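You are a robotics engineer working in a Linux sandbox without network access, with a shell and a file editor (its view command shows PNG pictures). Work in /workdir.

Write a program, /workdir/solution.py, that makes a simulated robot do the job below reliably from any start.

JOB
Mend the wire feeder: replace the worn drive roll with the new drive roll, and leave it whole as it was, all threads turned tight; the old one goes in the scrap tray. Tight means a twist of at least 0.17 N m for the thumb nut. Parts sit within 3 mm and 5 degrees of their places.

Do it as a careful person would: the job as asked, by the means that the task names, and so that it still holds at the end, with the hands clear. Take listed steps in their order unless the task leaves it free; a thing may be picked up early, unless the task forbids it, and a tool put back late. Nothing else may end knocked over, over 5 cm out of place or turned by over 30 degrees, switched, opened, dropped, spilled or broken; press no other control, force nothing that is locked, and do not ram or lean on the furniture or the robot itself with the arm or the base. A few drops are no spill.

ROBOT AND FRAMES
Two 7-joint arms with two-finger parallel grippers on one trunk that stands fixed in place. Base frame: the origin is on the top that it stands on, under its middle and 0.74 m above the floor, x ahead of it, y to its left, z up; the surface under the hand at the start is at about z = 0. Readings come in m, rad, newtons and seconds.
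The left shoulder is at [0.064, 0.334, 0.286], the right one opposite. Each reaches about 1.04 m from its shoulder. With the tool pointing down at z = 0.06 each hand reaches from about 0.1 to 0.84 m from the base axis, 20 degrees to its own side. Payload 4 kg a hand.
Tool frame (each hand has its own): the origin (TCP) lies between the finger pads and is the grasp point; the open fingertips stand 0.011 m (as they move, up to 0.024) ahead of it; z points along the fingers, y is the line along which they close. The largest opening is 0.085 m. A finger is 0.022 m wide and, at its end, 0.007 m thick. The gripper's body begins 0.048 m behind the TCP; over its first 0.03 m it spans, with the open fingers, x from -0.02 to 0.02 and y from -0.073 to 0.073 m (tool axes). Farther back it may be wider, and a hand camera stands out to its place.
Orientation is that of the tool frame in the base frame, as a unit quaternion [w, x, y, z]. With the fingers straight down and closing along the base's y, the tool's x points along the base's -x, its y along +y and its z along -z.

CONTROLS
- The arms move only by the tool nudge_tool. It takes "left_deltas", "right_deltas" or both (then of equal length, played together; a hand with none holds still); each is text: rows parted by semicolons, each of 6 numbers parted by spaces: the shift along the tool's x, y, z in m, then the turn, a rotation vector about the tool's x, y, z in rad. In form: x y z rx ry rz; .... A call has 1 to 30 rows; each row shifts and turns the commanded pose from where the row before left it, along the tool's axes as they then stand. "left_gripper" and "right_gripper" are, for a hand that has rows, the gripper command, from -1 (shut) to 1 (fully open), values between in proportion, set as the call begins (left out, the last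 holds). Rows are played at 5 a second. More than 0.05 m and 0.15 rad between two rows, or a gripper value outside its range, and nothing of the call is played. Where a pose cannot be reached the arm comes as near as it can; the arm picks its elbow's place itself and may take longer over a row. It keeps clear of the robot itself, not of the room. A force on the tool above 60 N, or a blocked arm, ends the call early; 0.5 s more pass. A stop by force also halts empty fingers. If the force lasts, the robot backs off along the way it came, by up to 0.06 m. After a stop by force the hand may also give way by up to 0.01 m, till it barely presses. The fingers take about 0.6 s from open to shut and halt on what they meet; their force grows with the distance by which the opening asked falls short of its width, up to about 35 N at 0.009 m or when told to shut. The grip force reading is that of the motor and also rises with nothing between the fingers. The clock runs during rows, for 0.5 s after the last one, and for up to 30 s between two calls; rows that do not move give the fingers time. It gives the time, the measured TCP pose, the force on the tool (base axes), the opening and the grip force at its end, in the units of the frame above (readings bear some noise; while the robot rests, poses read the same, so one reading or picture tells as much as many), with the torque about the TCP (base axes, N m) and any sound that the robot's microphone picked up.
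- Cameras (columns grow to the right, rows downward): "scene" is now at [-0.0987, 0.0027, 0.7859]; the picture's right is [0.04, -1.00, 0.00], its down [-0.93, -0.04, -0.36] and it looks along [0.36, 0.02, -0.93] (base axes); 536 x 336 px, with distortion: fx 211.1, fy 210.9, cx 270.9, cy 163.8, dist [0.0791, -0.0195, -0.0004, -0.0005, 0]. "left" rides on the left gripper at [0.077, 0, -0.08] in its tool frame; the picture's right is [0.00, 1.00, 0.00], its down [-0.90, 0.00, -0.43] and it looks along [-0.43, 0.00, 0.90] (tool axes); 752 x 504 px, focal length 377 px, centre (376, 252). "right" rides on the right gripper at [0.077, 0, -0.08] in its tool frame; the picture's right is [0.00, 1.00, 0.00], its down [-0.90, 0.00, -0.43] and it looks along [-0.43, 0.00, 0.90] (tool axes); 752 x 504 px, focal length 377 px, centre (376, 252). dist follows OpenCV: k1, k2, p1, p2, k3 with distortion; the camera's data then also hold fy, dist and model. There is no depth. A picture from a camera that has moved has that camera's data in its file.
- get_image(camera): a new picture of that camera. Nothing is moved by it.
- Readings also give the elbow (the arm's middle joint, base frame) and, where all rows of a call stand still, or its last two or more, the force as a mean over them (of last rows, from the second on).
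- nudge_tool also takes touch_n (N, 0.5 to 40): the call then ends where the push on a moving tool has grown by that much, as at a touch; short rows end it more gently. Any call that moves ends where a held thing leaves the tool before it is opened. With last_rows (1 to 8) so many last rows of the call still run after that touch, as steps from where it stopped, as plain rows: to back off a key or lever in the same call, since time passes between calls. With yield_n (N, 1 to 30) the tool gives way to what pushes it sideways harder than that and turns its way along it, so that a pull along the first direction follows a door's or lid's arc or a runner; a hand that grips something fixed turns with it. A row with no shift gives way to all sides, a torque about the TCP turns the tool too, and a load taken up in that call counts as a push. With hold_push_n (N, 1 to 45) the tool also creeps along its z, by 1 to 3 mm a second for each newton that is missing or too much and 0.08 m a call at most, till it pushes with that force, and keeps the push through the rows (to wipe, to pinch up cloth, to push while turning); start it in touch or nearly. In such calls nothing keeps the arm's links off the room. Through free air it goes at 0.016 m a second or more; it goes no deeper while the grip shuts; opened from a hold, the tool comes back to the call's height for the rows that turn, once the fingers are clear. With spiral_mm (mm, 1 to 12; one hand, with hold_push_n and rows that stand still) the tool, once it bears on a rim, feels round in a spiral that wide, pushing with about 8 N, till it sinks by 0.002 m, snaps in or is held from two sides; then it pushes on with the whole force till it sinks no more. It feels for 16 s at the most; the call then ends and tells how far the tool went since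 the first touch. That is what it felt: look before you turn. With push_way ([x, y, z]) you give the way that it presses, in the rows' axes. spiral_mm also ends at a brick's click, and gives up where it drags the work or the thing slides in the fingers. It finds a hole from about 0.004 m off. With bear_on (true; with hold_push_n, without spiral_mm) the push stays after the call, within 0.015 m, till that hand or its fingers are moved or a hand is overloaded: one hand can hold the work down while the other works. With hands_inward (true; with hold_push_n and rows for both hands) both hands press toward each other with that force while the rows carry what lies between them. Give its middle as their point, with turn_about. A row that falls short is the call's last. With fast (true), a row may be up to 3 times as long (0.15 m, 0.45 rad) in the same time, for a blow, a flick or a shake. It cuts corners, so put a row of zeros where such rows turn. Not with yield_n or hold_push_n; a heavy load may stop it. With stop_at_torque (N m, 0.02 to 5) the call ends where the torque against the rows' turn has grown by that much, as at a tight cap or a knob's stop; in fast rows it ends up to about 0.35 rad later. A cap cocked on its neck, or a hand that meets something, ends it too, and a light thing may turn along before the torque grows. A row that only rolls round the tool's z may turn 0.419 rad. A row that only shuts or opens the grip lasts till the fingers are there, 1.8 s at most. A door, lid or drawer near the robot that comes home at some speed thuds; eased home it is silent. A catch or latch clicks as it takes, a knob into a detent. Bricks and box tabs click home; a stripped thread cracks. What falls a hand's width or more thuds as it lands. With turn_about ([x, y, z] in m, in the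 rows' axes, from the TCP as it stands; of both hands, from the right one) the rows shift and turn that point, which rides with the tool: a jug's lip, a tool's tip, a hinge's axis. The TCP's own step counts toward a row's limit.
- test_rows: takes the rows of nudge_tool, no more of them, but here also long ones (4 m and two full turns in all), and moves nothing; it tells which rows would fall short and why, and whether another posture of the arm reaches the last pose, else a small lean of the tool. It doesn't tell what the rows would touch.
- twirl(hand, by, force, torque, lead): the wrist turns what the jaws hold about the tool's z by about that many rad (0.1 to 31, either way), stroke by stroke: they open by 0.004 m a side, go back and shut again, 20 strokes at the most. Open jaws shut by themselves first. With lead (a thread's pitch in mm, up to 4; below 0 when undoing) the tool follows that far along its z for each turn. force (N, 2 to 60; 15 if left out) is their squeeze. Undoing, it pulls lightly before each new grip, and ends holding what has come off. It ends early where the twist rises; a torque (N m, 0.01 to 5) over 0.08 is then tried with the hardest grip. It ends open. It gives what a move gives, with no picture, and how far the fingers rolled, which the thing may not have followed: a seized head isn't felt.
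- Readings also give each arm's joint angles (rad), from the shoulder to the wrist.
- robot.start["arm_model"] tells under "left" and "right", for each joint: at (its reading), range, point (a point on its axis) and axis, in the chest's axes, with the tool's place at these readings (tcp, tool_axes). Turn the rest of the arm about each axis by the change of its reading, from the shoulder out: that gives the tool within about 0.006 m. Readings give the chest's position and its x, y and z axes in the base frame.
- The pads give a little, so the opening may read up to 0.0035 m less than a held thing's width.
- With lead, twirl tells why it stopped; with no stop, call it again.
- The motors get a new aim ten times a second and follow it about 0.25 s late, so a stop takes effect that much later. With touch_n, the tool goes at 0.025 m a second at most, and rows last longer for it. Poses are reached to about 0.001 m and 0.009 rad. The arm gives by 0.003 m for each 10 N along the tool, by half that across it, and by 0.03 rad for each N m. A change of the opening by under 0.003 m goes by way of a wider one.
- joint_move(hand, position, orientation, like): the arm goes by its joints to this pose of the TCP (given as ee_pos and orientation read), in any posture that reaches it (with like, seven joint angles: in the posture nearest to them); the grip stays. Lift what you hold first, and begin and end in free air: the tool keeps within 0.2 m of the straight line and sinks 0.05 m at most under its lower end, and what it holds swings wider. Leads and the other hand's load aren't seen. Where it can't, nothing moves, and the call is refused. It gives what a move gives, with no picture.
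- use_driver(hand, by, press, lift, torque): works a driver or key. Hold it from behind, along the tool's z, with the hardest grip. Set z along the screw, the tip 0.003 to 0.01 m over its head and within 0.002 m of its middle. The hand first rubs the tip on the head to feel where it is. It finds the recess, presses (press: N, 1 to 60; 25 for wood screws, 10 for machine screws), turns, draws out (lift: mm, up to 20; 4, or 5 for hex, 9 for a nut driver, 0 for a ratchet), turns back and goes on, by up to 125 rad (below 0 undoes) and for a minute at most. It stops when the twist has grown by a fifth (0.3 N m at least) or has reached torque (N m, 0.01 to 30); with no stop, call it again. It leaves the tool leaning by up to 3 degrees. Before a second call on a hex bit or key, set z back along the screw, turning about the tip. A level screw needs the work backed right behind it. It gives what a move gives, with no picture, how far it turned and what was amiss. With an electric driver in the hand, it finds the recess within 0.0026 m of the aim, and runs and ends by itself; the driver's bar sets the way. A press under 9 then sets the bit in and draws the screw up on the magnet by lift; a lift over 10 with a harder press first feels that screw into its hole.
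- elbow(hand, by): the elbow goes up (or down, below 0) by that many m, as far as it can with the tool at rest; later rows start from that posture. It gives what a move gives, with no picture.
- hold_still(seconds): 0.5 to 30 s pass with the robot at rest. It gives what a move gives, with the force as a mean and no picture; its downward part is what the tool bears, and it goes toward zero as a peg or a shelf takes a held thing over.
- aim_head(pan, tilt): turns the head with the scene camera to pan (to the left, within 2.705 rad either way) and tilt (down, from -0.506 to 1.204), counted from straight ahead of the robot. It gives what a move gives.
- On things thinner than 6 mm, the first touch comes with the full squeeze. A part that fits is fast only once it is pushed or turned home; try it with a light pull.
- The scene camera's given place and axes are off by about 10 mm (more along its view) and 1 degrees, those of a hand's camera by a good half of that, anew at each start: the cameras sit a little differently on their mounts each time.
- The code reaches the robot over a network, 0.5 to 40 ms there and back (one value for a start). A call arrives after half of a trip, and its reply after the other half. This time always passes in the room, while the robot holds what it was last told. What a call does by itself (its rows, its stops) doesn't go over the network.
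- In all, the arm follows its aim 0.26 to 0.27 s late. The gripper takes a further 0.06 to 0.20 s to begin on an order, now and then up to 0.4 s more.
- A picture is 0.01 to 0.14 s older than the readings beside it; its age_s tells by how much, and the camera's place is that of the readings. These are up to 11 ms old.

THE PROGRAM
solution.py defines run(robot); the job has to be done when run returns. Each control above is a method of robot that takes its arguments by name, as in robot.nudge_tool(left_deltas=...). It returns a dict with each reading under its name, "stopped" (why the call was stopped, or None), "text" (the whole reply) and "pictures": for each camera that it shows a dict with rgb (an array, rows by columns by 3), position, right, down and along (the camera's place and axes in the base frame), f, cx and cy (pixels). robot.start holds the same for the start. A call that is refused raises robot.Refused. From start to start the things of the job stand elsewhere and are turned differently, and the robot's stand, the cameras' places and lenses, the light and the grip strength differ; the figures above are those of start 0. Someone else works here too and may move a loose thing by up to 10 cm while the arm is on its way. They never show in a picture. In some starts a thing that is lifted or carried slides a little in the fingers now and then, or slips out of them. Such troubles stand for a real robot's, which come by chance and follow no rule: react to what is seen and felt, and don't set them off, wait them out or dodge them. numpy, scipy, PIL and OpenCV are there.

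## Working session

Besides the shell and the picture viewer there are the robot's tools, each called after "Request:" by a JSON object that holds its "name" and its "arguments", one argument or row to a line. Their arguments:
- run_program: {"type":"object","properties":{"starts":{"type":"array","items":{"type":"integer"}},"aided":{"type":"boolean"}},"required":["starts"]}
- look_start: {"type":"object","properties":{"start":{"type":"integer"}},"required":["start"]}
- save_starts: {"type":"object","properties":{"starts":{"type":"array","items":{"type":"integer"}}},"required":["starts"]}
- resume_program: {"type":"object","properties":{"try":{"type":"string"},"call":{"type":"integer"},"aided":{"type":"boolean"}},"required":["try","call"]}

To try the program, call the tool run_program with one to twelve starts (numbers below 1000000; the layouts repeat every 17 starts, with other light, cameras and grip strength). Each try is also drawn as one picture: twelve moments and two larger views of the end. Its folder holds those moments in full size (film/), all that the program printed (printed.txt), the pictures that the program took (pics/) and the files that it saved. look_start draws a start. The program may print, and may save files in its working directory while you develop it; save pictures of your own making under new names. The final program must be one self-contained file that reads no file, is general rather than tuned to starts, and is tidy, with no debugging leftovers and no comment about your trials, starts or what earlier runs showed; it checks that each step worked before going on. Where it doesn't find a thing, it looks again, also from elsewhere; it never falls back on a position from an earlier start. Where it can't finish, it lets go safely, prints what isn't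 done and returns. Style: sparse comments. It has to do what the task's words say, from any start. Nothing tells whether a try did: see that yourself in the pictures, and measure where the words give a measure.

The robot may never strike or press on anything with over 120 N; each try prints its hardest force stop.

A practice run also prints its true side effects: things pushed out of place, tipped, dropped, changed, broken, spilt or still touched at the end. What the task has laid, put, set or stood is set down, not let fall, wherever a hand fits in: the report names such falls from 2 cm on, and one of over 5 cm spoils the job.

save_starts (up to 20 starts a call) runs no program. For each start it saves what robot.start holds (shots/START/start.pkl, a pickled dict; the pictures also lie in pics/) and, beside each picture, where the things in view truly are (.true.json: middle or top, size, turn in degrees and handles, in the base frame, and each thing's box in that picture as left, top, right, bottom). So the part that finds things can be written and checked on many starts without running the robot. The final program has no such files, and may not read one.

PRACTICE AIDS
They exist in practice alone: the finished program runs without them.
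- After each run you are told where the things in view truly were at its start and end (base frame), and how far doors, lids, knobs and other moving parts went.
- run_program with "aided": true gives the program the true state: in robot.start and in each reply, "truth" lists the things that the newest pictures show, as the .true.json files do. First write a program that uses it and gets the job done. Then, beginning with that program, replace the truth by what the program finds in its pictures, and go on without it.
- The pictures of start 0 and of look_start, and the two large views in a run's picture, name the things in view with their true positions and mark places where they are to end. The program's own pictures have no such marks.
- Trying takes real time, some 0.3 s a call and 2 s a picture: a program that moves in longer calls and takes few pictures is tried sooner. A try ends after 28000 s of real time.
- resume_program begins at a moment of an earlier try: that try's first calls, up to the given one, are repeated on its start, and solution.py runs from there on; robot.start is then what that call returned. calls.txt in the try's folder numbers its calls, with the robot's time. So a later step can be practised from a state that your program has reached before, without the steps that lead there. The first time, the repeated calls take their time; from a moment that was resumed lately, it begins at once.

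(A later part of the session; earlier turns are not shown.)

```bash
cd /workdir && cat src/c_vision.py
```

```text
# ---------------------------------------------------------------- vision

def camera_pose(picture):
    axes = np.c_[picture["right"], picture["down"], picture["along"]]
    return frame(picture["position"], turn(turn_vector(axes)))


def fringed(patches, fringe):
    """Those of the patches that have much of the fringe mask round them."""
    labels, count = ndimage.label(patches)
    rims = ndimage.grey_dilation(labels, 7) * ~patches
    shares = np.bincount(rims[fringe], minlength=count + 1) / (np.bincount(rims.ravel(), minlength=count + 1) + 1)
    return patches & (shares > 0.12)[labels]


class View:
    """One picture: its camera, its colour classes and what of the hand is in front of it."""

    def __init__(self, picture, mount=None, fingers=()):
        self.given = camera_pose(picture)
        self.mount = np.eye(4) if mount is None else mount
        self.fingers = list(fingers)
        self.focal = np.array([picture["f"], picture.get("fy", picture["f"])])
        self.centre = np.array([picture["cx"], picture["cy"]]) - 0.5
        self.bend = np.asarray(picture.get("dist", (0, 0)))[:2]
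        self.rgb = cv2.GaussianBlur(picture["rgb"].astype(np.float32), (0, 0), 0.7)
        self.masks = self.classify()

    def classify(self):
        """Colour classes, with the blue mat as the reference for cast and brightness."""
        blue = np.log((self.rgb[..., 2] + 6) / (self.rgb[..., 0] + 6))
        lit = self.rgb[..., 2] > 45
        mode = np.percentile(blue[lit], 92)
        for _ in range(10):
            mat = lit & (np.abs(blue - mode) < 0.08)
            mode = np.median(blue[mat])
        glare = self.rgb[..., :2].min(-1) > 243
        self.rgb *= np.float32((70, 95, 128)) / np.median(self.rgb[mat], axis=0)
        r, g, b = np.moveaxis(self.rgb + 6, -1, 0)
        warm, yellow = np.log(r / g), np.log(g / b)
        glare |= np.minimum(r, g) > 210
        brass = (yellow > np.where(g > 200, 0.05, 0.12)) & (warm < 0.55 * yellow) & (g > 25)
        return {
            "glare": glare,
            "mat": (np.abs(warm + yellow + 0.6) < 0.21) & (np.abs(warm - yellow) < 0.15) & (b > 45),
            "paper": (r > 115) & (warm + yellow > -0.36),
            "blue": (yellow < -0.44) & (warm + yellow < -0.8) & (b > 50),
            "red": (warm > 0.25) & (yellow < 0.25 * warm - 0.05) & (r > 40),
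            "brass": brass | fringed(glare & ~brass, brass),
            "orange": (warm > 0.25) & (yellow > 0.22) & (warm > 0.55 * yellow) & (r > 50),
            "rust": (warm > 0.09) & (warm < 0.45) & (yellow > 0.2 * warm) & (yellow < 1.2 * warm)
                    & (yellow < 0.33) & (r < 150),
        }

    @property
    def pose(self):
        return self.given @ self.mount

    @property
    def eye(self):
        return self.pose[:3, 3]

    def stretch(self, xy):
        r2 = (xy ** 2).sum(-1, keepdims=True).clip(0, 3)
        return 1 + self.bend[0] * r2 + self.bend[1] * r2 ** 2

    def project(self, points, pose=None):
        p = apply(inverse(self.pose if pose is None else pose), points)
        xy = p[..., :2] / np.maximum(p[..., 2:], 1e-3)
        return xy * self.stretch(xy) * self.focal + self.centre

    def rays(self, pixels):
        xy = bent = (np.asarray(pixels) - self.centre) / self.focal
        for _ in range(6):
            xy = bent / self.stretch(xy)
        return unit(np.concatenate([xy, np.ones_like(xy[..., :1])], -1)) @ self.pose[:3, :3].T

    def on_level(self, pixels, z):
        rays = self.rays(pixels)
        return self.eye + rays * (z - self.eye[2]) / np.minimum(rays[..., 2:], -1e-3)

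    def scale(self, point):
        """Pixels per metre at a point."""
        return self.focal[0] / max(apply(inverse(self.pose), point)[2], 0.02)

    def inside(self, pixels, margin=0):
        size = np.array(self.rgb.shape[1::-1])
        return ((pixels >= margin) & (pixels <= size - 1 - margin)).all(-1)

    def shows(self, colour, points, outside=0.5):
        pixels = np.moveaxis(self.project(points)[..., ::-1], -1, 0)
        return ndimage.map_coordinates(np.float32(self.masks[colour]), pixels, order=1, cval=outside)

    def sees(self, points, solids, slack=1.1 * MM):
        way = points - self.eye
        nearest = depth(solids + self.fingers, self.eye, unit(way))
        return self.inside(self.project(points), 3) & (nearest > norm(way, axis=-1) - slack)

    def blobs(self, colour, explained=(), least=6):
        """Pixel lists of the patches of one colour that none of the given solids covers."""
        mask = self.masks[colour].copy()
        pixels = np.argwhere(mask)
        covered = np.isfinite(depth(explained, self.eye, self.rays(pixels[:, ::-1])))
        mask[tuple(pixels[covered].T)] = False
        labels, _ = ndimage.label(ndimage.binary_dilation(mask, iterations=2))
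        labels *= mask
        sizes = np.bincount(labels.ravel())
        return [np.argwhere(labels == i)[:, ::-1] for i in np.argsort(-sizes)[:20]
                if i and sizes[i] >= least]

    def match_edges(self, points, ways, reach):
        """For model edge points: normals in the picture, matched pixels, and which were found."""
        pixels = self.project(points)
        normals = unit(self.project(points + ways * 1e-4) - pixels)[:, ::-1] * (1, -1)
        steps = np.arange(-reach - 1, reach + 1.01, 0.25)
        probes = np.float32(pixels[:, None] + normals[:, None] * steps[:, None])
        strips = cv2.remap(self.rgb, probes[..., 0], probes[..., 1], cv2.INTER_CUBIC,
                           borderMode=cv2.BORDER_REPLICATE)
        slope = ndimage.gaussian_filter1d(strips, 2, axis=1, order=1, mode="nearest") * 4
        grey = slope.mean(2, keepdims=True)
        strength = norm(slope - 0.5 * grey, axis=2)
        peaks = (strength == ndimage.maximum_filter1d(strength, 5, axis=1)) & (np.abs(steps) < reach)
        merit = peaks * (strength > 2.5) * np.sqrt(strength) * np.exp(-(steps / reach) ** 2)
        best = merit.argmax(1)
        return normals, pixels + normals * steps[best, None], merit.max(1) > 0


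def spread_flat(places, points):
    """The points at each of many (x, y, yaw) places."""
    x, y, yaw = places.T[:, :, None]
    c, s = np.cos(yaw), np.sin(yaw)
    u, v, z = points.T
    return np.stack([x + c * u - s * v, y + s * u + c * v, z + 0 * x], -1)


def match_pattern(view, pattern, starts, spread):
    """Best place on the bench for a pattern of (colour, weight, points), and its score of 0 to 1."""
    def score(places):
        total = 0
        for colour, weight, points in pattern:
            share = view.shows(colour, spread_flat(places, points)).mean(1)
            total = total + (weight * share if weight > 0 else -weight * (1 - share))
        return total / sum(abs(weight) for _, weight, _ in pattern)

    if not len(starts):
        return None, 0.0
    starts = np.array(starts)
    results = []
    for start in starts[np.argsort(-score(starts))[:6]]:
        offset, value = anneal(lambda d: score(start + d), spread, 10, 90)
        results.append((flat(*(start + offset)), value))
    return max(results, key=lambda result: result[1])


def patch(xs, ys, z, counts=(9, 5)):
    return grid(np.linspace(*xs, counts[0]), np.linspace(*ys, counts[1]), [z]) * MM


def outline(x, y, z):
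    return np.vstack([patch((-x, x), (-y, y), z, (12, 2)), patch((-x, x), (-y, y), z, (2, 10))])


def spot_feeder(view):
    pattern = [
        ("red", 3, np.vstack([patch((12 * s, 36 * s), (-9, 9), 76, (5, 4)) for s in (-1, 1)])),
        ("red", -1, patch((-40, 40), (-26, 26), 72, (9, 2))),
        ("brass", 2, np.vstack([circle(8 * MM, 92 * MM, 10, x * MM)[0] for x in (-55, 55)])),
        ("orange", 1, patch((41, 47), (82, 95), 44, (2, 3))),
        ("mat", -1, outline(90, 56, 4)),
        ("mat", -1, patch((-180, -105), (-32, -12), 35)),
        ("mat", 2, np.vstack([patch((-90, 110), (-90, -90), 0, (12, 1)),
                              patch((125, 150), (-60, 60), 0, (2, 6))])),
    ]
    starts = [(*view.on_level(blob.mean(0), 0.075)[:2], yaw)
              for blob in view.blobs("red") for yaw in np.arange(0, 2 * np.pi, 0.1)]
    return match_pattern(view, pattern, starts, (0.008, 0.008, 0.08))


def spot_tray(view):
    pattern = [("orange", 1, patch((-45, 45), (-30, 30), 15)), ("orange", 1, outline(67, 52, 29)),
               ("orange", -1, outline(75, 60, 29)), ("mat", -2, outline(66, 51, 28))]
    starts = [(*view.on_level(blob.mean(0), 0.015)[:2], yaw)
              for blob in view.blobs("orange", least=40) for yaw in np.arange(0, np.pi, 0.15)]
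    return match_pattern(view, pattern, starts, (0.015, 0.015, 0.1))


def spot_leaflet(view, feeder):
    rim = np.vstack([patch((-200, 200), (6, 6), 0, (20, 1)), patch((-203, 203), (6, 140), 0, (2, 8))])
    around = np.vstack([patch((-200, 200), (-10, -10), 0, (20, 1)),
                        apply(SHEET, patch((-222, 222), (0, 60), 0, (2, 6)))])
    face = apply(SHEET, patch((-200, 200), (10, 285), 0, (9, 7)))
    pattern = [("paper", 1, face), ("mat", -1, face), ("paper", 1, apply(SHEET, rim)),
               ("mat", 1.5, around)]
    span = np.arange(-0.5, 0.5, 0.02)
    starts = grid(span, span, np.arange(-0.9, 0.91, 0.15)) + (*feeder[:2, 3], yaw_of(feeder))
    return match_pattern(view, pattern, starts, (0.015, 0.015, 0.08))


def spot_wall(view, feeder):
    """The wall stands along the mat's far edge, behind the feeder."""
    pixels = np.argwhere(ndimage.binary_opening(view.masks["mat"], iterations=2))[:, ::-1]
    back = apply(inverse(feeder), view.on_level(pixels, 0))[:, 1]
    counts, limits = np.histogram(back, np.arange(0.2, 2, 0.01))
    return feeder @ frame(Y * (limits[np.argmax(counts < 10)] - 0.01))


def spot_specks(view, solids):
    """Places of small, contrasty things on the mat, the likeliest first."""
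    grey = np.log(view.rgb[..., 0] + 20)
    detail = cv2.GaussianBlur(np.abs(grey - ndimage.median_filter(grey, 13)), (0, 0), 2.0)
    share = cv2.GaussianBlur(np.float32(view.masks["mat"] | view.masks["blue"]), (0, 0), 6.0)
    detail *= np.clip((share - 0.3) / 0.4, 0, 1)
    peaks = np.argwhere((detail == ndimage.maximum_filter(detail, 7)) & (detail > 0.04))
    peaks = peaks[np.argsort(-detail[tuple(peaks.T)])]
    points = view.on_level(peaks[:, ::-1], 0.01)
    return points[view.sees(points, solids) & (norm(points, axis=1) < 0.9) & (points[:, 0] > -0.1)]


def nudged(offset):
    return frame(offset[:3], turn(offset[3:]))


def fit_edges(views, model, spread, reaches):
    """Fit an offset vector so that the model's edges meet those in the pictures.

    model(offset, view) gives the camera's pose and the thing's pose, edges and hiding solids.
    Returns the offset and the share of the visible edge points that agree with it.
    """
    spread = np.asarray(spread, float)
    scaled = np.zeros(len(spread))

    def misses(trial):
        gaps = []
        for view, points, normals, found in matches:
            camera, pose = model(trial * spread, view)[:2]
            gaps.append(((view.project(apply(pose, points), camera) - found) * normals).sum(1))
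        return np.concatenate(gaps)

    for reach in reaches:
        matches, count = [], 0
        for view in views:
            camera, pose, (points, ways), own, others = model(scaled * spread, view)
            seen_at = view.pose @ inverse(camera) @ pose
            shown = view.sees(apply(seen_at, points), placed(own, seen_at) + others)
            if shown.any():
                normals, found, ok = view.match_edges(apply(seen_at, points[shown]),
                                                      ways[shown] @ seen_at[:3, :3].T, reach)
                matches.append((view, points[shown][ok], normals[ok], found[ok]))
                count += shown.sum()
        if count < 12:
            return scaled * spread, 0.0
        for _ in range(4):
            weights = 1 / np.sqrt(1 + (misses(scaled) / (0.25 * reach)) ** 2)
            scaled = least_squares(lambda x: np.r_[0.5 * weights * misses(x), x], scaled,
                                   method="lm", max_nfev=60).x
    return scaled * spread, (np.abs(misses(scaled)) < 1.2).sum() / count


def rough_mount(views, feeder):
    """Mount and feeder place under which the two nuts appear where each picture shows them."""
    marks = np.array([(-55, 0, 93), (55, 0, 93), (0, 0, 76.5)]) * MM
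    pattern = [("red", 1, np.vstack([patch((10 * s, 34 * s), (-12, 12), 76.5) for s in (-1, 1)])),
               ("brass", 2, np.vstack([circle(r * MM, 93 * MM, 16, x * MM)[0]
                                       for x in (-55, 55) for r in (6, 9, 11, 12)]))]
    seen = [view.project(apply(match_pattern(view, pattern, [(*feeder[:2, 3], yaw_of(feeder))],
                                             (0.01, 0.01, 0.05))[0], marks)) for view in views]
    spread = np.r_[[0.004] * 3, [0.008] * 3, 0.02, 0.02, 0.1]

    def misses(scaled):
        offset = scaled * spread
        points = apply(feeder @ flat(*offset[6:]), marks)
        gaps = [view.project(points, view.given @ nudged(offset[:6])) - pixels
                for view, pixels in zip(views, seen)]
        return np.r_[np.ravel(gaps) / 3, scaled]

    offset = least_squares(misses, np.zeros(9), loss="soft_l1").x * spread
    return nudged(offset[:6]), feeder @ flat(*offset[6:])


def calibrate(views, mount, feeder, fitted):
    """Fit the camera's mount and the feeder's place to several pictures of it."""
    solids = FEEDER + [solid for shape, seat in fitted for solid in placed(shape.solids, seat)]
    lines = [solid.edges(5 * MM) for solid in (BASE_PLATE, TOP_PLATE, IDLER)]
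    lines += [(apply(seat, shape.edges[0]), shape.edges[1]) for shape, seat in fitted]
    edges = tuple(map(np.vstack, zip(*lines)))

    def model(offset, view):
        return view.given @ mount @ nudged(offset[:6]), feeder @ flat(*offset[6:]), edges, solids, []

    spread = np.r_[[0.004] * 3, [0.008] * 3, 0.01, 0.01, 0.05]
    offset, agreement = fit_edges(views, model, spread, (10, 7, 5, 3, 3, 2))
    return mount @ nudged(offset[:6]), feeder @ flat(*offset[6:]), agreement


def shifted(pose, offsets, axes):
    """The pose after each of many shifts and turns about its origin, given in these axes."""
    poses = np.tile(pose, (len(offsets), 1, 1))
    poses[:, :3, 3] += offsets[:, :3] @ axes.T
    poses[:, :3, :3] = turn(offsets[:, 3:] @ axes.T) @ pose[:3, :3]
    return poses


def overlap(shape, views, point, others):
    """A batched score of poses near a point: how well the part covers the pixels of its colour."""
    twins = placed([solid for solid in others if solid.colour == shape.colour], np.eye(4), MM)
    samples = []
    for view in views:
        half = (shape.radius + 12 * MM) * view.scale(point)
        span = np.linspace(-half, half, 34 if shape.is_round else 50)
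        pixels = np.rint(grid(span, span) + view.project(point)).astype(int)
        pixels = pixels[view.inside(pixels)]
        rays = view.rays(pixels)
        shown, glare = (view.masks[name][pixels[:, 1], pixels[:, 0]] for name in (shape.colour, "glare"))
        stray = shown & np.isinf(depth(twins, view.eye, rays))
        samples.append((view.eye, rays, depth(others + view.fingers, view.eye, rays), shown | glare, stray))

    def score(poses):
        right, wrong = 0, 1
        for eye, rays, limit, shown, stray in samples:
            origin, ways = (eye - poses[:, None, :3, 3]) @ poses[:, :3, :3], rays @ poses[:, :3, :3]
            reach = depth(shape.solids, origin, ways)
            covers = (reach < limit + 2 * MM) & shape.coloured(
                origin + ways * np.minimum(reach, 9)[..., None])
            right = right + (covers & stray).sum(1)
            wrong = wrong + (stray & ~covers).sum(1) + 0.6 * (covers & ~shown).sum(1)
        return right / (right + wrong)

    return score


def fit_part(shape, views, guess, spread, others, axes=np.eye(3)):
    """The part's pose near a guess, and how well colours and edges bear it out (0 to 1)."""
    score = overlap(shape, views, guess[:3, 3], others)
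    offset, _ = anneal(lambda trials: score(shifted(guess, trials, axes)), spread, 9, 72)
    results = []
    for start in (guess, shifted(guess, offset[None], axes)[0]):
        def model(trial, view):
            return view.pose, shifted(start, trial[None], axes)[0], shape.edges, shape.solids, others

        offset, agreement = fit_edges(views, model, spread, (6, 4, 3, 2, 2))
        pose = shifted(start, offset[None], axes)
        results.append((pose[0], np.sqrt(agreement * score(pose)[0])))
    return results[int(results[1][1] > results[0][1] + 0.01)]
```

```bash
cd /workdir && cat src/d_arm.py src/e_bench.py
```

```text
# ---------------------------------------------------------------- arm

FULL_OPENING = 0.085
ROLL_STEP = 0.22


def pointing_down(yaw):
    return turn(Z * yaw) @ np.diag([1.0, -1.0, -1.0])


def turn_between(start, end):
    return turn_vector(start[:3, :3].T @ end[:3, :3])


def partway(start, end, share):
    position = (start + (end - start) * share)[:3, 3]
    return frame(position, start[:3, :3] @ turn(turn_between(start, end) * share))


def between(start, end, step):
    """Evenly spaced poses on the straight way from one pose to another, without the first."""
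    count = np.ceil(max(1, apart(start, end) / step, norm(turn_between(start, end)) / 0.12))
    return [partway(start, end, share) for share in np.arange(1, count + 1) / count]


def hand_points(opening):
    steps = np.repeat((3, 4, 14, 14, 10, 16), 2) * MM
    return np.vstack([HAND_BODY, *map(Solid.surface, finger_solids(opening), steps)])


class Arm:
    """One arm: its readings, its reach and its moves. `aim` tracks the commanded tool pose."""

    def __init__(self, robot, side):
        self.robot, self.side, self.reply = robot, side, robot.start
        model = robot.start["arm_model"][side]
        joints = np.add(model["point"], robot.start["chest position"])
        self.shoulder = np.r_[joints[0, :2], joints[1, 2]]
        self.upper, self.fore = norm(joints[3] - joints[1]), norm(joints[5] - joints[3])
        self.roll_sense = np.sign(np.dot(model["axis"][6], self.pose[:3, 2]))
        self.aim = self.pose
        self.camera = inverse(self.pose) @ camera_pose(robot.start["pictures"][side])
        self.mount = np.eye(4)

    def reading(self, name):
        return np.array(self.reply[f"{self.side}_{name}"])

    @property
    def pose(self):
        axes = Rotation.from_quat(np.roll(self.reading("orientation"), -1)).as_matrix()
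        return frame(self.reading("ee_pos"), axes)

    @property
    def opening(self):
        return float(self.reading("gripper_width"))

    @property
    def upward_force(self):
        return self.reply.get(f"{self.side}_mean force", self.reading("wrist_force"))[2]

    def solids(self):
        joints = np.array([self.shoulder * (1, 1, 0), self.shoulder, self.reading("elbow"),
                           backed(self.pose, WRIST)[:3, 3], self.pose[:3, 3]]) / MM
        return [rod(start, end, 52) for start, end in zip(joints, joints[1:])]

    def posture(self, pose):
        """A pose as the wrist's bearing and radius, and the tool's height, lean and twist."""
        lean = swing(-Z, pose[:3, 2])
        x, y, _ = pose[:3, 3] - WRIST * pose[:3, 2] - self.shoulder
        bearing = np.arctan2(y, x)
        twist = wrap(yaw_of(turn(-lean) @ pose[:3, :3]) - bearing)
        return np.array([bearing, np.hypot(x, y), pose[2, 3], *lean[:2], twist])

    def pose_in(self, posture):
        bearing, radius, height, *lean, twist = posture
        axes = turn((*lean, 0)) @ pointing_down(bearing + twist)
        x, y, _ = self.shoulder + radius * turn(Z * bearing)[:, 0] + WRIST * axes[:, 2]
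        return frame((x, y, height), axes)

    def leaning(self, point, angle):
        """The turn that tips a hanging tool's fingers away from the shoulder."""
        return turn(unit(np.cross(point - self.shoulder, Z)) * angle)

    def bones(self, pose):
        """Elbow and wrist for a tool pose, with the elbow as high as it goes."""
        wrist = pose[:3, 3] - WRIST * pose[:3, 2]
        span, way = norm(wrist - self.shoulder), unit(wrist - self.shoulder)
        along = (self.upper ** 2 - self.fore ** 2 + span ** 2) / (2 * span)
        out = np.sqrt(max(self.upper ** 2 - along ** 2, 0))
        return self.shoulder + way * along + unit(Z - way[2] * way) * out, wrist

    def strain(self, pose):
        """How near the pose brings the arm to its limits; infinite beyond them."""
        bearing, radius, _, *lean, twist = self.posture(pose)
        elbow, wrist = self.bones(pose)
        bend = np.arccos(np.clip(unit(wrist - elbow) @ pose[:3, 2], -1, 1))
        shares = np.abs([(norm(wrist - self.shoulder) - 0.487) / 0.227, twist / 2.5, bend / 1.95,
                         bearing / 2.5, norm(lean) / 1.02, 0.15 / max(radius, MM)])
        return (shares ** 4).sum() if shares.max() < 1 else np.inf

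    def effort(self, pose):
        change = np.abs(self.posture(pose) - self.posture(self.aim))
        return self.strain(pose) + change @ (0.2, 0.5, 0.5, 0.3, 0.3, 0.12)

    def room(self, pose, points, solids):
        """Least distance of the arm, and of the given points of its hand, from the solids."""
        elbow, wrist = self.bones(pose)
        links = np.vstack([np.linspace(self.shoulder, elbow, 9)[3:], np.linspace(elbow, wrist, 9)])
        return min(clearance(apply(pose, points), solids, 0.03), clearance(links, solids, 0.09) - 0.06)

    def can_follow(self, poses):
        poses = poses[::-(len(poses) // 30 + 1)][::-1]
        try:
            return "every row is in reach" in self.robot.test_rows(**self.rows(poses))["text"]
        except self.robot.Refused:
            return False

    def sweep(self, start, end):
        """Poses from one posture to another, two for each row, with a pause at the end."""
        coarse = [self.pose_in(posture) for posture in np.linspace(start, end, 9)]
        pace = max(max(apart(a, b) / 0.04, norm(turn_between(a, b)) / 0.14)
                   for a, b in zip(coarse, coarse[1:]))
        postures = np.linspace(start, end, 2 * int(np.ceil(8 * pace)) + 1)
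        return [self.pose_in(posture) for posture in (*postures[1:], end, end)] if pace > 1e-3 else []

    def route(self, target, points, solids, hub):
        """The lowest clear way to the target, if need be by way of a hub point; or None."""
        ends = [(pose, self.room(pose, points, solids)) for pose in (self.aim, target)]
        if ends[1][1] <= 0:
            return None
        start, end = self.posture(self.aim), self.posture(target)
        twist = -self.roll_sense * self.reading("joint angles")[6]
        start[5] = twist + wrap(start[5] - twist)

        def is_clear(pose):
            needed = min(0.022, *(room + 0.25 * max(apart(pose, at) - 0.03, 0) for at, room in ends))
            return self.room(pose, points, solids) > needed - 2 * MM

        def above(posture, level):
            farthest = np.sqrt(0.714 ** 2 - (level + WRIST - self.shoulder[2]) ** 2)
            return np.r_[posture[0], min(posture[1], farthest), level, posture[3:]]

        levels = max(start[2], end[2]) + np.array([0, 0.02, 0.04, 0.07, 0.1, 0.14, 0.19, 0.25, 0.32])
        via = self.posture(frame(hub, pointing_down(0)))[:5]
        ways = [(start, end), (start, np.r_[via, start[5]], np.r_[via, end[5]], end)]
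        for stops, level in [((), 0), *product(ways, levels[levels < 0.46])]:
            corners = [start, *(above(stop, level) for stop in stops), end]
            poses = [pose for a, b in zip(corners, corners[1:]) for pose in self.sweep(a, b)]
            if all(map(is_clear, poses)):
                return poses[1::2] + [target]
        return None

    def rows(self, poses):
        steps = [inverse(a) @ b for a, b in zip([self.aim] + poses, poses)]
        rows = [" ".join(f"{x:.6f}" for x in (*step[:3, 3], *turn_vector(step[:3, :3])))
                for step in steps]
        return {f"{self.side}_deltas": "; ".join(rows)}

    def play(self, poses, opening=None, **options):
        """Run through the poses; False if the move ended early."""
        if opening is not None:
            options[f"{self.side}_gripper"] = float(min(2 * opening / FULL_OPENING - 1, 1))
            poses = [self.aim] + poses
        for first in range(0, len(poses), 30):
            batch = poses[first:first + 30]
            self.reply = self.robot.nudge_tool(**self.rows(batch), **options)
            self.aim = batch[-1]
            stopped = self.reply["stopped"] or ""
            if stopped or any("out of reach" in key for key in self.reply):
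                self.aim = self.pose
                if "left the tool" in stopped:
                    raise Slipped("a part slipped out of the fingers")
                return False
        return True

    def grip(self, opening):
        self.play([self.aim], opening)

    def go(self, poses, tolerance=np.inf, opening=None):
        """Move through free air, then make up for a miss larger than the tolerance."""
        target = poses[-1]
        for _ in range(3):
            if not self.play(poses + [target] * 2, opening) and apart(self.pose, target) > 5 * MM:
                raise Stuck("the arm did not get to its place")
            # About half of a small miss is joint friction, which the next move does not inherit.
            self.aim = partway(self.aim, self.pose, 0.5 if apart(self.pose, target) < 3 * MM else 0.8)
            if apart(self.pose, target) < tolerance:
                return
            poses, opening = between(self.aim, target, 0.02), None

    def line(self, target, tolerance=np.inf):
        self.go(between(self.aim, target, 0.016), tolerance)

    def feel(self, target, force, step=2 * MM):
        """Creep straight toward the target; True if the hand met something on the way."""
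        return not self.play(between(self.aim, target, step), touch_n=force)

    def raise_elbow(self):
        for _ in range(3):
            droop = self.bones(self.pose)[0] - self.reading("elbow")
            if norm(droop) < 0.09:
                return
            try:
                self.reply = self.robot.elbow(hand=self.side, by=float(max(droop[2], 0.02)))
            except self.robot.Refused:
                return
            self.aim = self.pose

    def look(self):
        picture = self.robot.get_image(camera=self.side)["pictures"][self.side]
        return View(picture, self.mount, placed(finger_solids(self.opening), self.pose))


# ---------------------------------------------------------------- the bench

class Part:
    """A loose part: its seat in the feeder's frame, and where it was last seen or left."""

    def __init__(self, name, shape, x, z):
        self.name, self.shape, self.seat = name, shape, frame((x * MM, 0, z * MM))
        self.pose, self.lost = None, True

    def put(self, pose):
        if self.shape.reversible and pose[2, 2] < 0:
            pose = pose @ frame(axes=turn(X * np.pi))
        if self.shape.is_round:
            pose = frame(pose[:3, 3], turn(swing(Z, unit(pose[:3, 2] + 1e-9 * X))))
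        self.pose, self.lost = pose, False


class Bench:
    """What is known of the things on the bench, and where bare mat has been seen."""

    def __init__(self, arms):
        self.arms = arms
        self.feeder = self.tray = self.leaflet = self.wall = None
        self.nuts = [Part("first thumb nut", NUT, 55, 87.6), Part("second thumb nut", NUT, -55, 87.6)]
        self.bridge = Part("bridge", BRIDGE, 0, 71.5)
        self.collar = Part("collar", COLLAR, 0, 60)
        self.worn_roll = Part("worn roll", WORN_ROLL, 0, 48)
        self.new_roll = Part("new roll", NEW_ROLL, 0, 48)
        self.parts = [*self.nuts, self.bridge, self.collar, self.worn_roll, self.new_roll]
        self.cells = grid(np.arange(-10, 90), np.arange(-90, 90), [0]).reshape(100, 180, 3) / 100
        self.bare = np.zeros(self.cells.shape[:2], bool)

    def note(self, view):
        ahead = apply(inverse(view.pose), self.cells)[..., 2] > 0.05
        self.bare |= ahead & (view.shows("mat", self.cells, 0) > 0.9)

    def seat(self, part):
        return self.feeder @ part.seat

    def solids(self, without=None, margin=0.0):
        """All things but the working arm's links; those placed only roughly grow by the margin."""
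        working, idle = self.arms
        solids = [TABLE, *MAST, working.solids()[0], *idle.solids(), *placed(FEEDER, self.feeder),
                  *placed(WALL, self.wall, margin)]
        if self.tray is not None:
            solids += placed(TRAY, self.tray)
        if self.leaflet is not None:
            solids += placed(LEAFLET, self.leaflet, margin)
        for part in self.parts:
            if part is not without and not part.lost:
                solids += placed(part.shape.solids, part.pose)
        return solids

    def free_spots(self, part):
        """Points of the mat with room for the part, the room at each, and that higher up."""
        solids = self.solids(part, 20 * MM)[1:]
        spots = self.cells[ndimage.distance_transform_edt(self.bare) / 100 > min(part.shape.radius + 0.01, 0.05)]
        low, high = (np.min([solid.distance(spots + Z * z) for solid in solids], axis=0)
                     for z in (0.01, 0.14))
        roomy = low > min(part.shape.radius + 0.025, 0.06)
        return spots[roomy], low[roomy], high[roomy]

    def pin_under(self, pose):
        """The pin that a part in this pose sits on, if any."""
        for pin in placed(PINS, self.feeder):
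            if norm((pin.pose - pose)[:2, 3]) < 3.5 * MM and tilt_of(pose) < 0.2:
                return pin
        return None

    def in_tray(self, part):
        return (np.abs(apply(inverse(self.tray), part.pose[:3, 3])) < (0.055, 0.04, 0.016)).all()

    def clues(self, part, view):
        """Places where the picture shows the part's colour and no known thing accounts for it."""
        solids, shape = self.solids(part), part.shape
        explained = placed([solid for solid in solids if solid.colour == shape.colour],
                           np.eye(4), 2 * MM) + view.fingers
        if self.leaflet is not None:
            explained += placed(LEAFLET[:1], self.leaflet)
        points = []
        for blob in view.blobs(shape.colour, explained):
            ray = view.rays(blob.mean(0))
            reach = np.percentile(depth(solids, view.eye, view.rays(blob[::3])).clip(0, 9), 25)
            point = view.eye + ray * (reach - 10 * MM)
            area = len(blob) / view.scale(point) ** 2
            if 40 * MM ** 2 < area < 8 * shape.radius ** 2 and point[2] < 0.12 and norm(point) < 1.0:
                points.append(point)
        return points
```

```bash
cd /workdir && cat src/f_eyes.py src/g_hands.py
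```

```text
# ---------------------------------------------------------------- moving about and looking

SURE, LIKELY = 0.72, 0.55
NEAR = 0.17


def cheapest(options):
    """What follows the cost in each option of finite cost, the cheapest first."""
    return [option[1:] for option in sorted(options, key=lambda option: option[0])
            if np.isfinite(option[0])]


def nearest(points, point, limit):
    return min((p for p in points if norm(p - point) < limit), key=lambda p: norm(p - point),
               default=None)


def level_spread(shape, shift):
    return shift, shift, 0, 0, 0, 0 if shape.is_round else 12 * shift


def attitudes(shape):
    """Ways in which a part may lie, grouped by how far it is tipped."""
    yaws = np.arange(0, 2 * np.pi, np.pi / 6) if shape.is_round else np.arange(0, np.pi, np.pi / 24)
    tips = (0, 0.7, np.pi / 2) + (np.pi,) * (not shape.reversible)
    return [[turn(Z * yaw) @ turn(X * tip) for yaw in yaws] for tip in tips]


class Finder:
    """Moves the working hand about the bench and finds things with the cameras."""

    def __init__(self, robot):
        self.robot = robot
        self.bench = Bench([Arm(robot, "left"), Arm(robot, "right")])
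        self.scene_mount = np.eye(4)
        self.hints = []
        self.held = self.hold = None

    @property
    def arm(self):
        return self.bench.arms[0]

    def obstacles(self, without=None):
        return self.bench.solids(without or self.held, 12 * MM)

    def hand(self, opening=0.0):
        """Points on the hand and on what it holds, in the tool's frame."""
        points = hand_points(max(opening, self.arm.opening))
        return np.vstack([points, apply(self.hold, self.held.shape.points)]) if self.held else points

    def travel(self, target, onward=(), opening=None):
        """Go to the target if a clear way leads there and the arm can reach the onward poses."""
        arm = self.arm
        arm.raise_elbow()
        route = arm.route(target, self.hand(opening or 0.0), self.obstacles(), self.bench.feeder[:3, 3])
        if route is None or not arm.can_follow(route + list(onward)):
            return False
        arm.go(route, opening=opening)
        return True

    def look(self):
        view = self.arm.look()
        self.bench.note(view)
        return view

    def look_at(self, point, distance, unlike=(), part=None):
        """A picture of a point, from another side than the given views; None if out of reach."""
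        arm, solids, options = self.arm, self.obstacles(part), []
        used = [unit(view.eye - point) for view in unlike]
        for yaw, lean, side in product(np.arange(12) * np.pi / 6, (0, -0.3, 0.3, 0.6), (0, -0.4, 0.4)):
            axes = arm.leaning(point, lean) @ pointing_down(yaw)
            sight = unit(np.array([side, -0.2 if self.held else -0.05, 1]))
            pose = frame(point - axes @ apply(arm.camera, sight * distance), axes)
            way = unit(apply(pose, arm.camera[:3, 3]) - point)
            cost = arm.effort(pose) + 3 * abs(lean) + abs(side)
            if np.isfinite(cost):
                cost += 4 * (depth(solids, point + way * 15 * MM, way[None])[0] < distance)
                cost += sum(6 * max(0.7 - norm(way - other), 0) for other in used)
            options.append((cost, pose))
        opening = None if self.held else FULL_OPENING
        points = self.hand(opening or 0.0)
        for pose, in cheapest(options):
            if arm.room(pose, points, solids) > 15 * MM and self.travel(pose, opening=opening):
                return self.look()
        return None

    def scene_views(self):
        """Pictures from the head: first as it stands, then turned to either side."""
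        pan, tilt = self.robot.start["head pan, tilt"]
        for change in (0, 0.6, -0.6):
            self.robot.aim_head(pan=float(pan + change), tilt=float(min(tilt, 1.2)))
            yield View(self.robot.get_image(camera="scene")["pictures"]["scene"], self.scene_mount)

    def specks(self, view):
        return list(spot_specks(view, placed(self.bench.solids()[1:], np.eye(4), 8 * MM)))

    def confirm(self, part, view, least=SURE):
        """Check in a picture that the part lies where it is thought to, and refine that place."""
        pose, merit = fit_part(part.shape, [view], part.pose, level_spread(part.shape, 4 * MM),
                               self.bench.solids(part))
        part.lost = merit < least
        if not part.lost:
            part.put(pose)
        return not part.lost

    def fit_lying(self, part, views, point, group, spread, count=2):
        """Fits of the part from the most promising of a group of attitudes."""
        others = self.bench.solids(part)
        starts = np.array([frame(point, axes) for axes in group])
        order = np.argsort(-overlap(part.shape, views, point, others)(starts))
        return [fit_part(part.shape, views, start, spread, others) for start in starts[order[:count]]]

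    def examine(self, part, point):
        """Look closely at a clue; True if it is the part, whose pose is then known."""
        shape, views, sightings = part.shape, [], []
        for _ in range(4):
            view = self.look_at(point, NEAR + shape.radius, views, part)
            if view is None:
                return False
            views.append(view)
            clue = nearest(self.bench.clues(part, view), point, 0.06)
            if clue is None:
                if len(views) - len(sightings) > 1:
                    return False
                continue
            sightings.append((view, unit(clue - view.eye)))
            if len(sightings) == 1:
                point = clue
                on_mat = view.on_level(view.project(clue), shape.foot)
                fits = self.fit_lying(part, [view], on_mat, attitudes(shape)[0],
                                      level_spread(shape, 5 * MM))
                least = 0.8 if clue[2] < 15 * MM else np.inf
            else:
                across = [np.eye(3) - np.outer(ray, ray) for _, ray in sightings]
                point = np.linalg.lstsq(sum(across), sum(
                    plane @ seen.eye for plane, (seen, _) in zip(across, sightings)), rcond=None)[0]
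                spread = np.r_[[0.003 + 0.08 * shape.radius] * 3, [0.25] * 3]
                fits = [fit for group in attitudes(shape)
                        for fit in self.fit_lying(part, views, point, group, spread)]
                least = SURE if len(sightings) == 2 else LIKELY
            pose, merit = max(fits, key=lambda fit: fit[1])
            if merit > least:
                self.settle(part, pose)
                return True
        return False

    def settle(self, part, pose):
        """Take a fitted pose, made level and laid on its support where it nearly is."""
        part.put(pose)
        if tilt_of(part.pose) < (0.1 if part.shape.is_round else 0.05):
            x, y, z = pose[:3, 3]
            levels = np.r_[part.shape.foot + np.array([0, TRAY_FLOOR]), part.seat[2, 3]]
            level = nearest(levels, z, 2.5 * MM)
            part.put(flat(x, y, yaw_of(part.pose), z if level is None else level))

    def lookouts(self, part):
        """Pictures in which to seek a part: round its last place, at hints, then all over."""
        if part.pose is not None:
            point, views = part.pose[:3, 3], []
            for distance in (0.26, 0.26, 0.3, 0.42):
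                view = self.look_at(point, distance, views, part)
                views += [view] if view else []
                yield view
        while self.hints:
            yield self.look_at(self.hints.pop(0), 0.3)
        for scene in self.scene_views():
            for point in self.specks(scene)[:3]:
                yield self.look_at(point, 0.3)
        for point in self.bench.cells[10::20, ::25][self.bench.bare[10::20, ::25]]:
            yield self.look_at(point, 0.4)

    def find(self, part):
        part.lost, dismissed = True, []
        for view in filter(None, self.lookouts(part)):
            clues = self.bench.clues(part, view)
            for clue in clues[:3]:
                if sum(norm(clue - other) < 0.02 for other in dismissed) < 2:
                    if self.examine(part, clue):
                        return
                    dismissed.append(clue)
        raise Stuck(f"the {part.name} was not found")

    def find_tray(self):
        def guesses():
            if self.bench.tray is not None:
                yield self.bench.tray
            for scene in self.scene_views():
                yield spot_tray(scene)[0]

        for guess in guesses():
            views = []
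            while guess is not None and len(views) < 3:
                views.append(self.look_at(guess[:3, 3], 0.3, views))
                if views[-1] is None:
                    break
                pose, merit = spot_tray(views[-1])
                if merit > 0.85 and apart(pose, guess) < 0.04:
                    self.bench.tray = pose
                    return
                guess = pose if merit > 0.6 else guess
        raise Stuck("the scrap tray was not found")


# ---------------------------------------------------------------- picking and placing

APPROACH = 0.022
HOVER = 0.05


def deepest_bite(shape):
    """How far the fingertips may reach past the part's middle and still clear its support."""
    return min(shape.foot - 1.4 * MM, 8.5 * MM)


def holds(part):
    """Ways to hold a part, as (cost, its pose in the tool's frame, its width between the pads)."""
    shape = part.shape
    if shape.is_round:
        sides = [(turn(Z * yaw), shape.width) for yaw in np.arange(36) * np.pi / 18]
        pitches = np.radians([0, 15, 25, 35, 45, 55, 70, 90, 110, 125])
    else:
        sides = [(turn(Z * yaw) @ turn(X * roll), 2 * shape.band if roll else shape.width)
                 for yaw in (0, np.pi) for roll in (0, np.pi / 2, -np.pi / 2)]
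        pitches = np.radians([0, 15, 30])
    for (side, width), pitch in product(sides, np.unique([pitches, -pitches])):
        axes = side @ pointing_down(0) @ turn(Y * pitch)
        if (part.pose[:3, :3] @ axes)[2, 2] > -0.53:
            continue
        askew = np.arccos(np.clip(-axes[2, 2], -1, 1))
        bites = {deepest_bite(shape), min(deepest_bite(shape), 4.5 * MM), 1.5 * MM}
        for bite, aside in product(bites, (0, -5 * MM, 5 * MM)):
            cost = 6 * askew + 5 * (askew > 0.1 or aside != 0)
            cost += (deepest_bite(shape) - bite + abs(aside)) * 600
            yield cost, frame((aside, 0, finger_length(width) - bite), axes.T), width


class Handler(Finder):
    """Picks parts up and sets them down. `hold` is the held part's pose in the tool's frame."""

    def hover_over(self, part):
        """Choose a grasp and go to just before it; returns the hold, the width and the opening."""
        arm, solids, options, hands = self.arm, self.obstacles(part), [], {}
        ranked = []
        for cost, hold, width in holds(part):
            cost += 0.5 * arm.effort(part.pose @ inverse(hold))
            ranked.append((cost, cost, hold, width))
        for cost, hold, width in cheapest(ranked):
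            grasp = part.pose @ inverse(hold)
            for opening in (width, width + 14 * MM, width + 7 * MM):
                if opening not in hands:
                    hands[opening] = hand_points(opening)
                if arm.room(grasp, hands[opening], solids) < 0.6 * MM:
                    if opening == width:
                        break
                elif opening > width:
                    room = min(arm.room(backed(grasp, back), hands[opening], solids)
                               for back in (6 * MM, APPROACH, HOVER))
                    cramped = max(6 * MM - room, 0) * 700 + (width + 14 * MM - opening) * 400
                    options.append((cost + cramped if room > MM else np.inf, hold, width, opening))
            if len(options) > 70:
                break
        for hold, width, opening in cheapest(options):
            grasp = part.pose @ inverse(hold)
            if self.travel(backed(grasp, HOVER), [grasp], opening):
                return hold, width, opening
        raise Stuck(f"the hand cannot get at the {part.name}")

    def grasp(self, part):
        """Close the fingers on a part, wherever it lies by now."""
        arm = self.arm
        for _ in range(6):
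            least = SURE
            if part.lost:
                self.find(part)
                least = 0.8 * LIKELY
            hold, width, opening = self.hover_over(part)
            planned = part.pose
            if not self.confirm(part, self.look(), least) or apart(planned, part.pose) > 6 * MM:
                continue
            pin = self.bench.pin_under(part.pose)
            if pin:
                part.pose[:2, 3] = (part.pose[:2, 3] + pin.pose[:2, 3]) / 2
            grasp = part.pose @ inverse(hold)
            arm.line(backed(grasp, APPROACH), 1.6 * MM)
            if not arm.feel(grasp, 4, 4 * MM) or apart(arm.pose, grasp) < 2 * MM:
                arm.grip(0)
                if -4.5 * MM < arm.opening - width < 2.5 * MM:
                    self.held, self.hold = part, inverse(arm.pose) @ part.pose
                    self.hold[1, 3] = 0
                    return
                arm.grip(opening)
            arm.line(backed(grasp, HOVER))
            part.lost = True
        raise Stuck(f"the {part.name} could not be gripped")

    def lift(self):
        """Raise the held part off its pin or its support; False if something holds it back."""
        arm, part = self.arm, self.held
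        top = 0.1 if self.bench.pin_under(part.pose) else part.pose[2, 3] + 0.02
        target = raised(arm.aim, top + part.shape.foot - (arm.aim @ self.hold)[2, 3])
        for force in (5, 7, 7):
            if not arm.feel(target, force, 3 * MM):
                self.check_grip()
                return True
            if part.shape is NUT:
                break
        return False

    def check_grip(self):
        if self.arm.opening < 5 * MM:
            raise Slipped(f"the {self.held.name} slipped out of the fingers")

    def check_hold(self):
        """See how the part sits in the fingers now; True if it is held deep and square."""
        self.check_grip()
        part, tool, view = self.held, self.arm.pose, self.look()
        others = self.bench.solids(part)
        for spread, least in (((0.3, 0.3, 4, 0, 100, 0), SURE), ((4, 0.3, 6, 0, 350, 0), 0.4)):
            pose, merit = fit_part(part.shape, [view], tool @ self.hold, np.array(spread) * MM,
                                   others, tool[:3, :3])
            if merit > least:
                self.hold = inverse(tool) @ pose
                break
        bite = finger_length(part.shape.width) - self.hold[2, 3]
        return (merit > LIKELY and tilt_of(self.hold) > np.pi - 0.09 and abs(self.hold[0, 3]) < 2.5 * MM
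                and bite > deepest_bite(part.shape) - 4 * MM)

    def forget_held(self):
        """After a slip: the part is somewhere under the hand."""
        if self.held:
            point = (self.arm.pose @ self.hold)[:3, 3]
            fall = depth(self.bench.solids(self.held), point, -Z[None])[0]
            self.held.pose, self.held.lost = frame(point - Z * np.clip(fall - 0.01, 0, point[2])), True
            self.held = None

    def release(self, clear=HOVER):
        """Open the fingers and draw them back from the part."""
        arm, part = self.arm, self.held
        part.put(arm.pose @ self.hold)
        self.held = None
        arm.grip(arm.opening + 12 * MM)
        arm.line(backed(arm.aim, clear))

    def layings(self, spots):
        """Tool poses that lay the held part on one of the spots, as upright as can be, best first."""
        arm, shape, options = self.arm, self.held.shape, []
        fingers, body = hand_points(arm.opening), apply(self.hold, shape.points)
        for yaw, outward in product(np.arange(16) * np.pi / 8, (0, 0.15, 0.3, 0.45, 0.6, 0.8, -0.3)):
            axis = pointing_down(yaw) @ self.hold[:3, 2]
            righting = swing(-axis if shape.reversible and axis[2] < 0 else axis, Z)
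            amounts = {min(norm(righting), most) for most in (0.6, 0.75, 0.96)}
            for amount, (cost, spot) in product(amounts, spots):
                axes = arm.leaning(spot, outward) @ turn(unit(righting) * amount) @ pointing_down(yaw)
                low_part, low_finger = (body @ axes[2]).min(), (fingers @ axes[2]).min()
                x, y, _ = spot - axes @ self.hold[:3, 3]
                pose = frame((x, y, spot[2] - min(low_part, low_finger)), axes)
                tilt, drop = tilt_of(pose @ self.hold), max(low_part - low_finger, 0)
                tilt = min(tilt, np.pi - tilt) if shape.reversible else tilt
                if drop < 9 * MM:
                    options.append((cost + 0.5 * arm.effort(pose) + 8 * tilt + 300 * drop, pose))
        return cheapest(options)

    def set_down(self, spots, still_there=None):
        """Lay the held part on one of the (cost, point) spots, unless a last look says not to."""
        arm, solids, taken = self.arm, self.obstacles(), []
        points = np.vstack([self.hand(), hand_points(arm.opening + 14 * MM)])
        for pose, in self.layings(spots):
            if len(taken) > 3:
                break
            if any(apart(pose, other) < 0.02 for other in taken):
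                continue
            hover = raised(pose, HOVER if still_there else APPROACH)
            if arm.room(raised(pose, 10 * MM), points, solids) > 9 * MM and self.travel(hover, [pose]):
                self.check_grip()
                if still_there and not still_there():
                    return False
                touched = arm.feel(raised(pose, -8 * MM), 3, 3 * MM)
                if touched and arm.pose[2, 3] < pose[2, 3] + 10 * MM:
                    self.release()
                    return True
                arm.line(hover)
                taken.append(pose)
        raise Stuck(f"there is no place to lay the {self.held.name}")

    def park(self):
        """Lay the held part on free mat, near by and well within reach."""
        part, arm = self.held, self.arm
        spots, low, high = self.bench.free_spots(part)
        costs = (4 * norm(spots - arm.aim[:3, 3] * (1, 1, 0), axis=1)
                 + 40 * (part.shape.radius + 0.05 - low).clip(0) + 40 * (0.14 - high).clip(0)
                 + 10 * (0.15 - spots[:, 0]).clip(0)
                 + ((norm((spots - arm.shoulder)[:, :2], axis=1) - 0.46) / 0.17) ** 8)
        chosen = []
        for i in np.argsort(costs):
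            if len(chosen) < 10 and all(norm(spots[i] - spot) > 0.045 for _, spot in chosen):
                chosen.append((costs[i], spots[i]))
        self.set_down(chosen)
        self.check_lying(part, 0.0)

    def check_lying(self, part, floor):
        """See where and how a part has come to lie."""
        upright = tilt_of(part.pose) < 0.9
        part.put(flat(*part.pose[:2, 3], yaw_of(part.pose), floor + part.shape.foot))
        if not (upright and self.confirm(part, self.look())):
            self.find(part)
```

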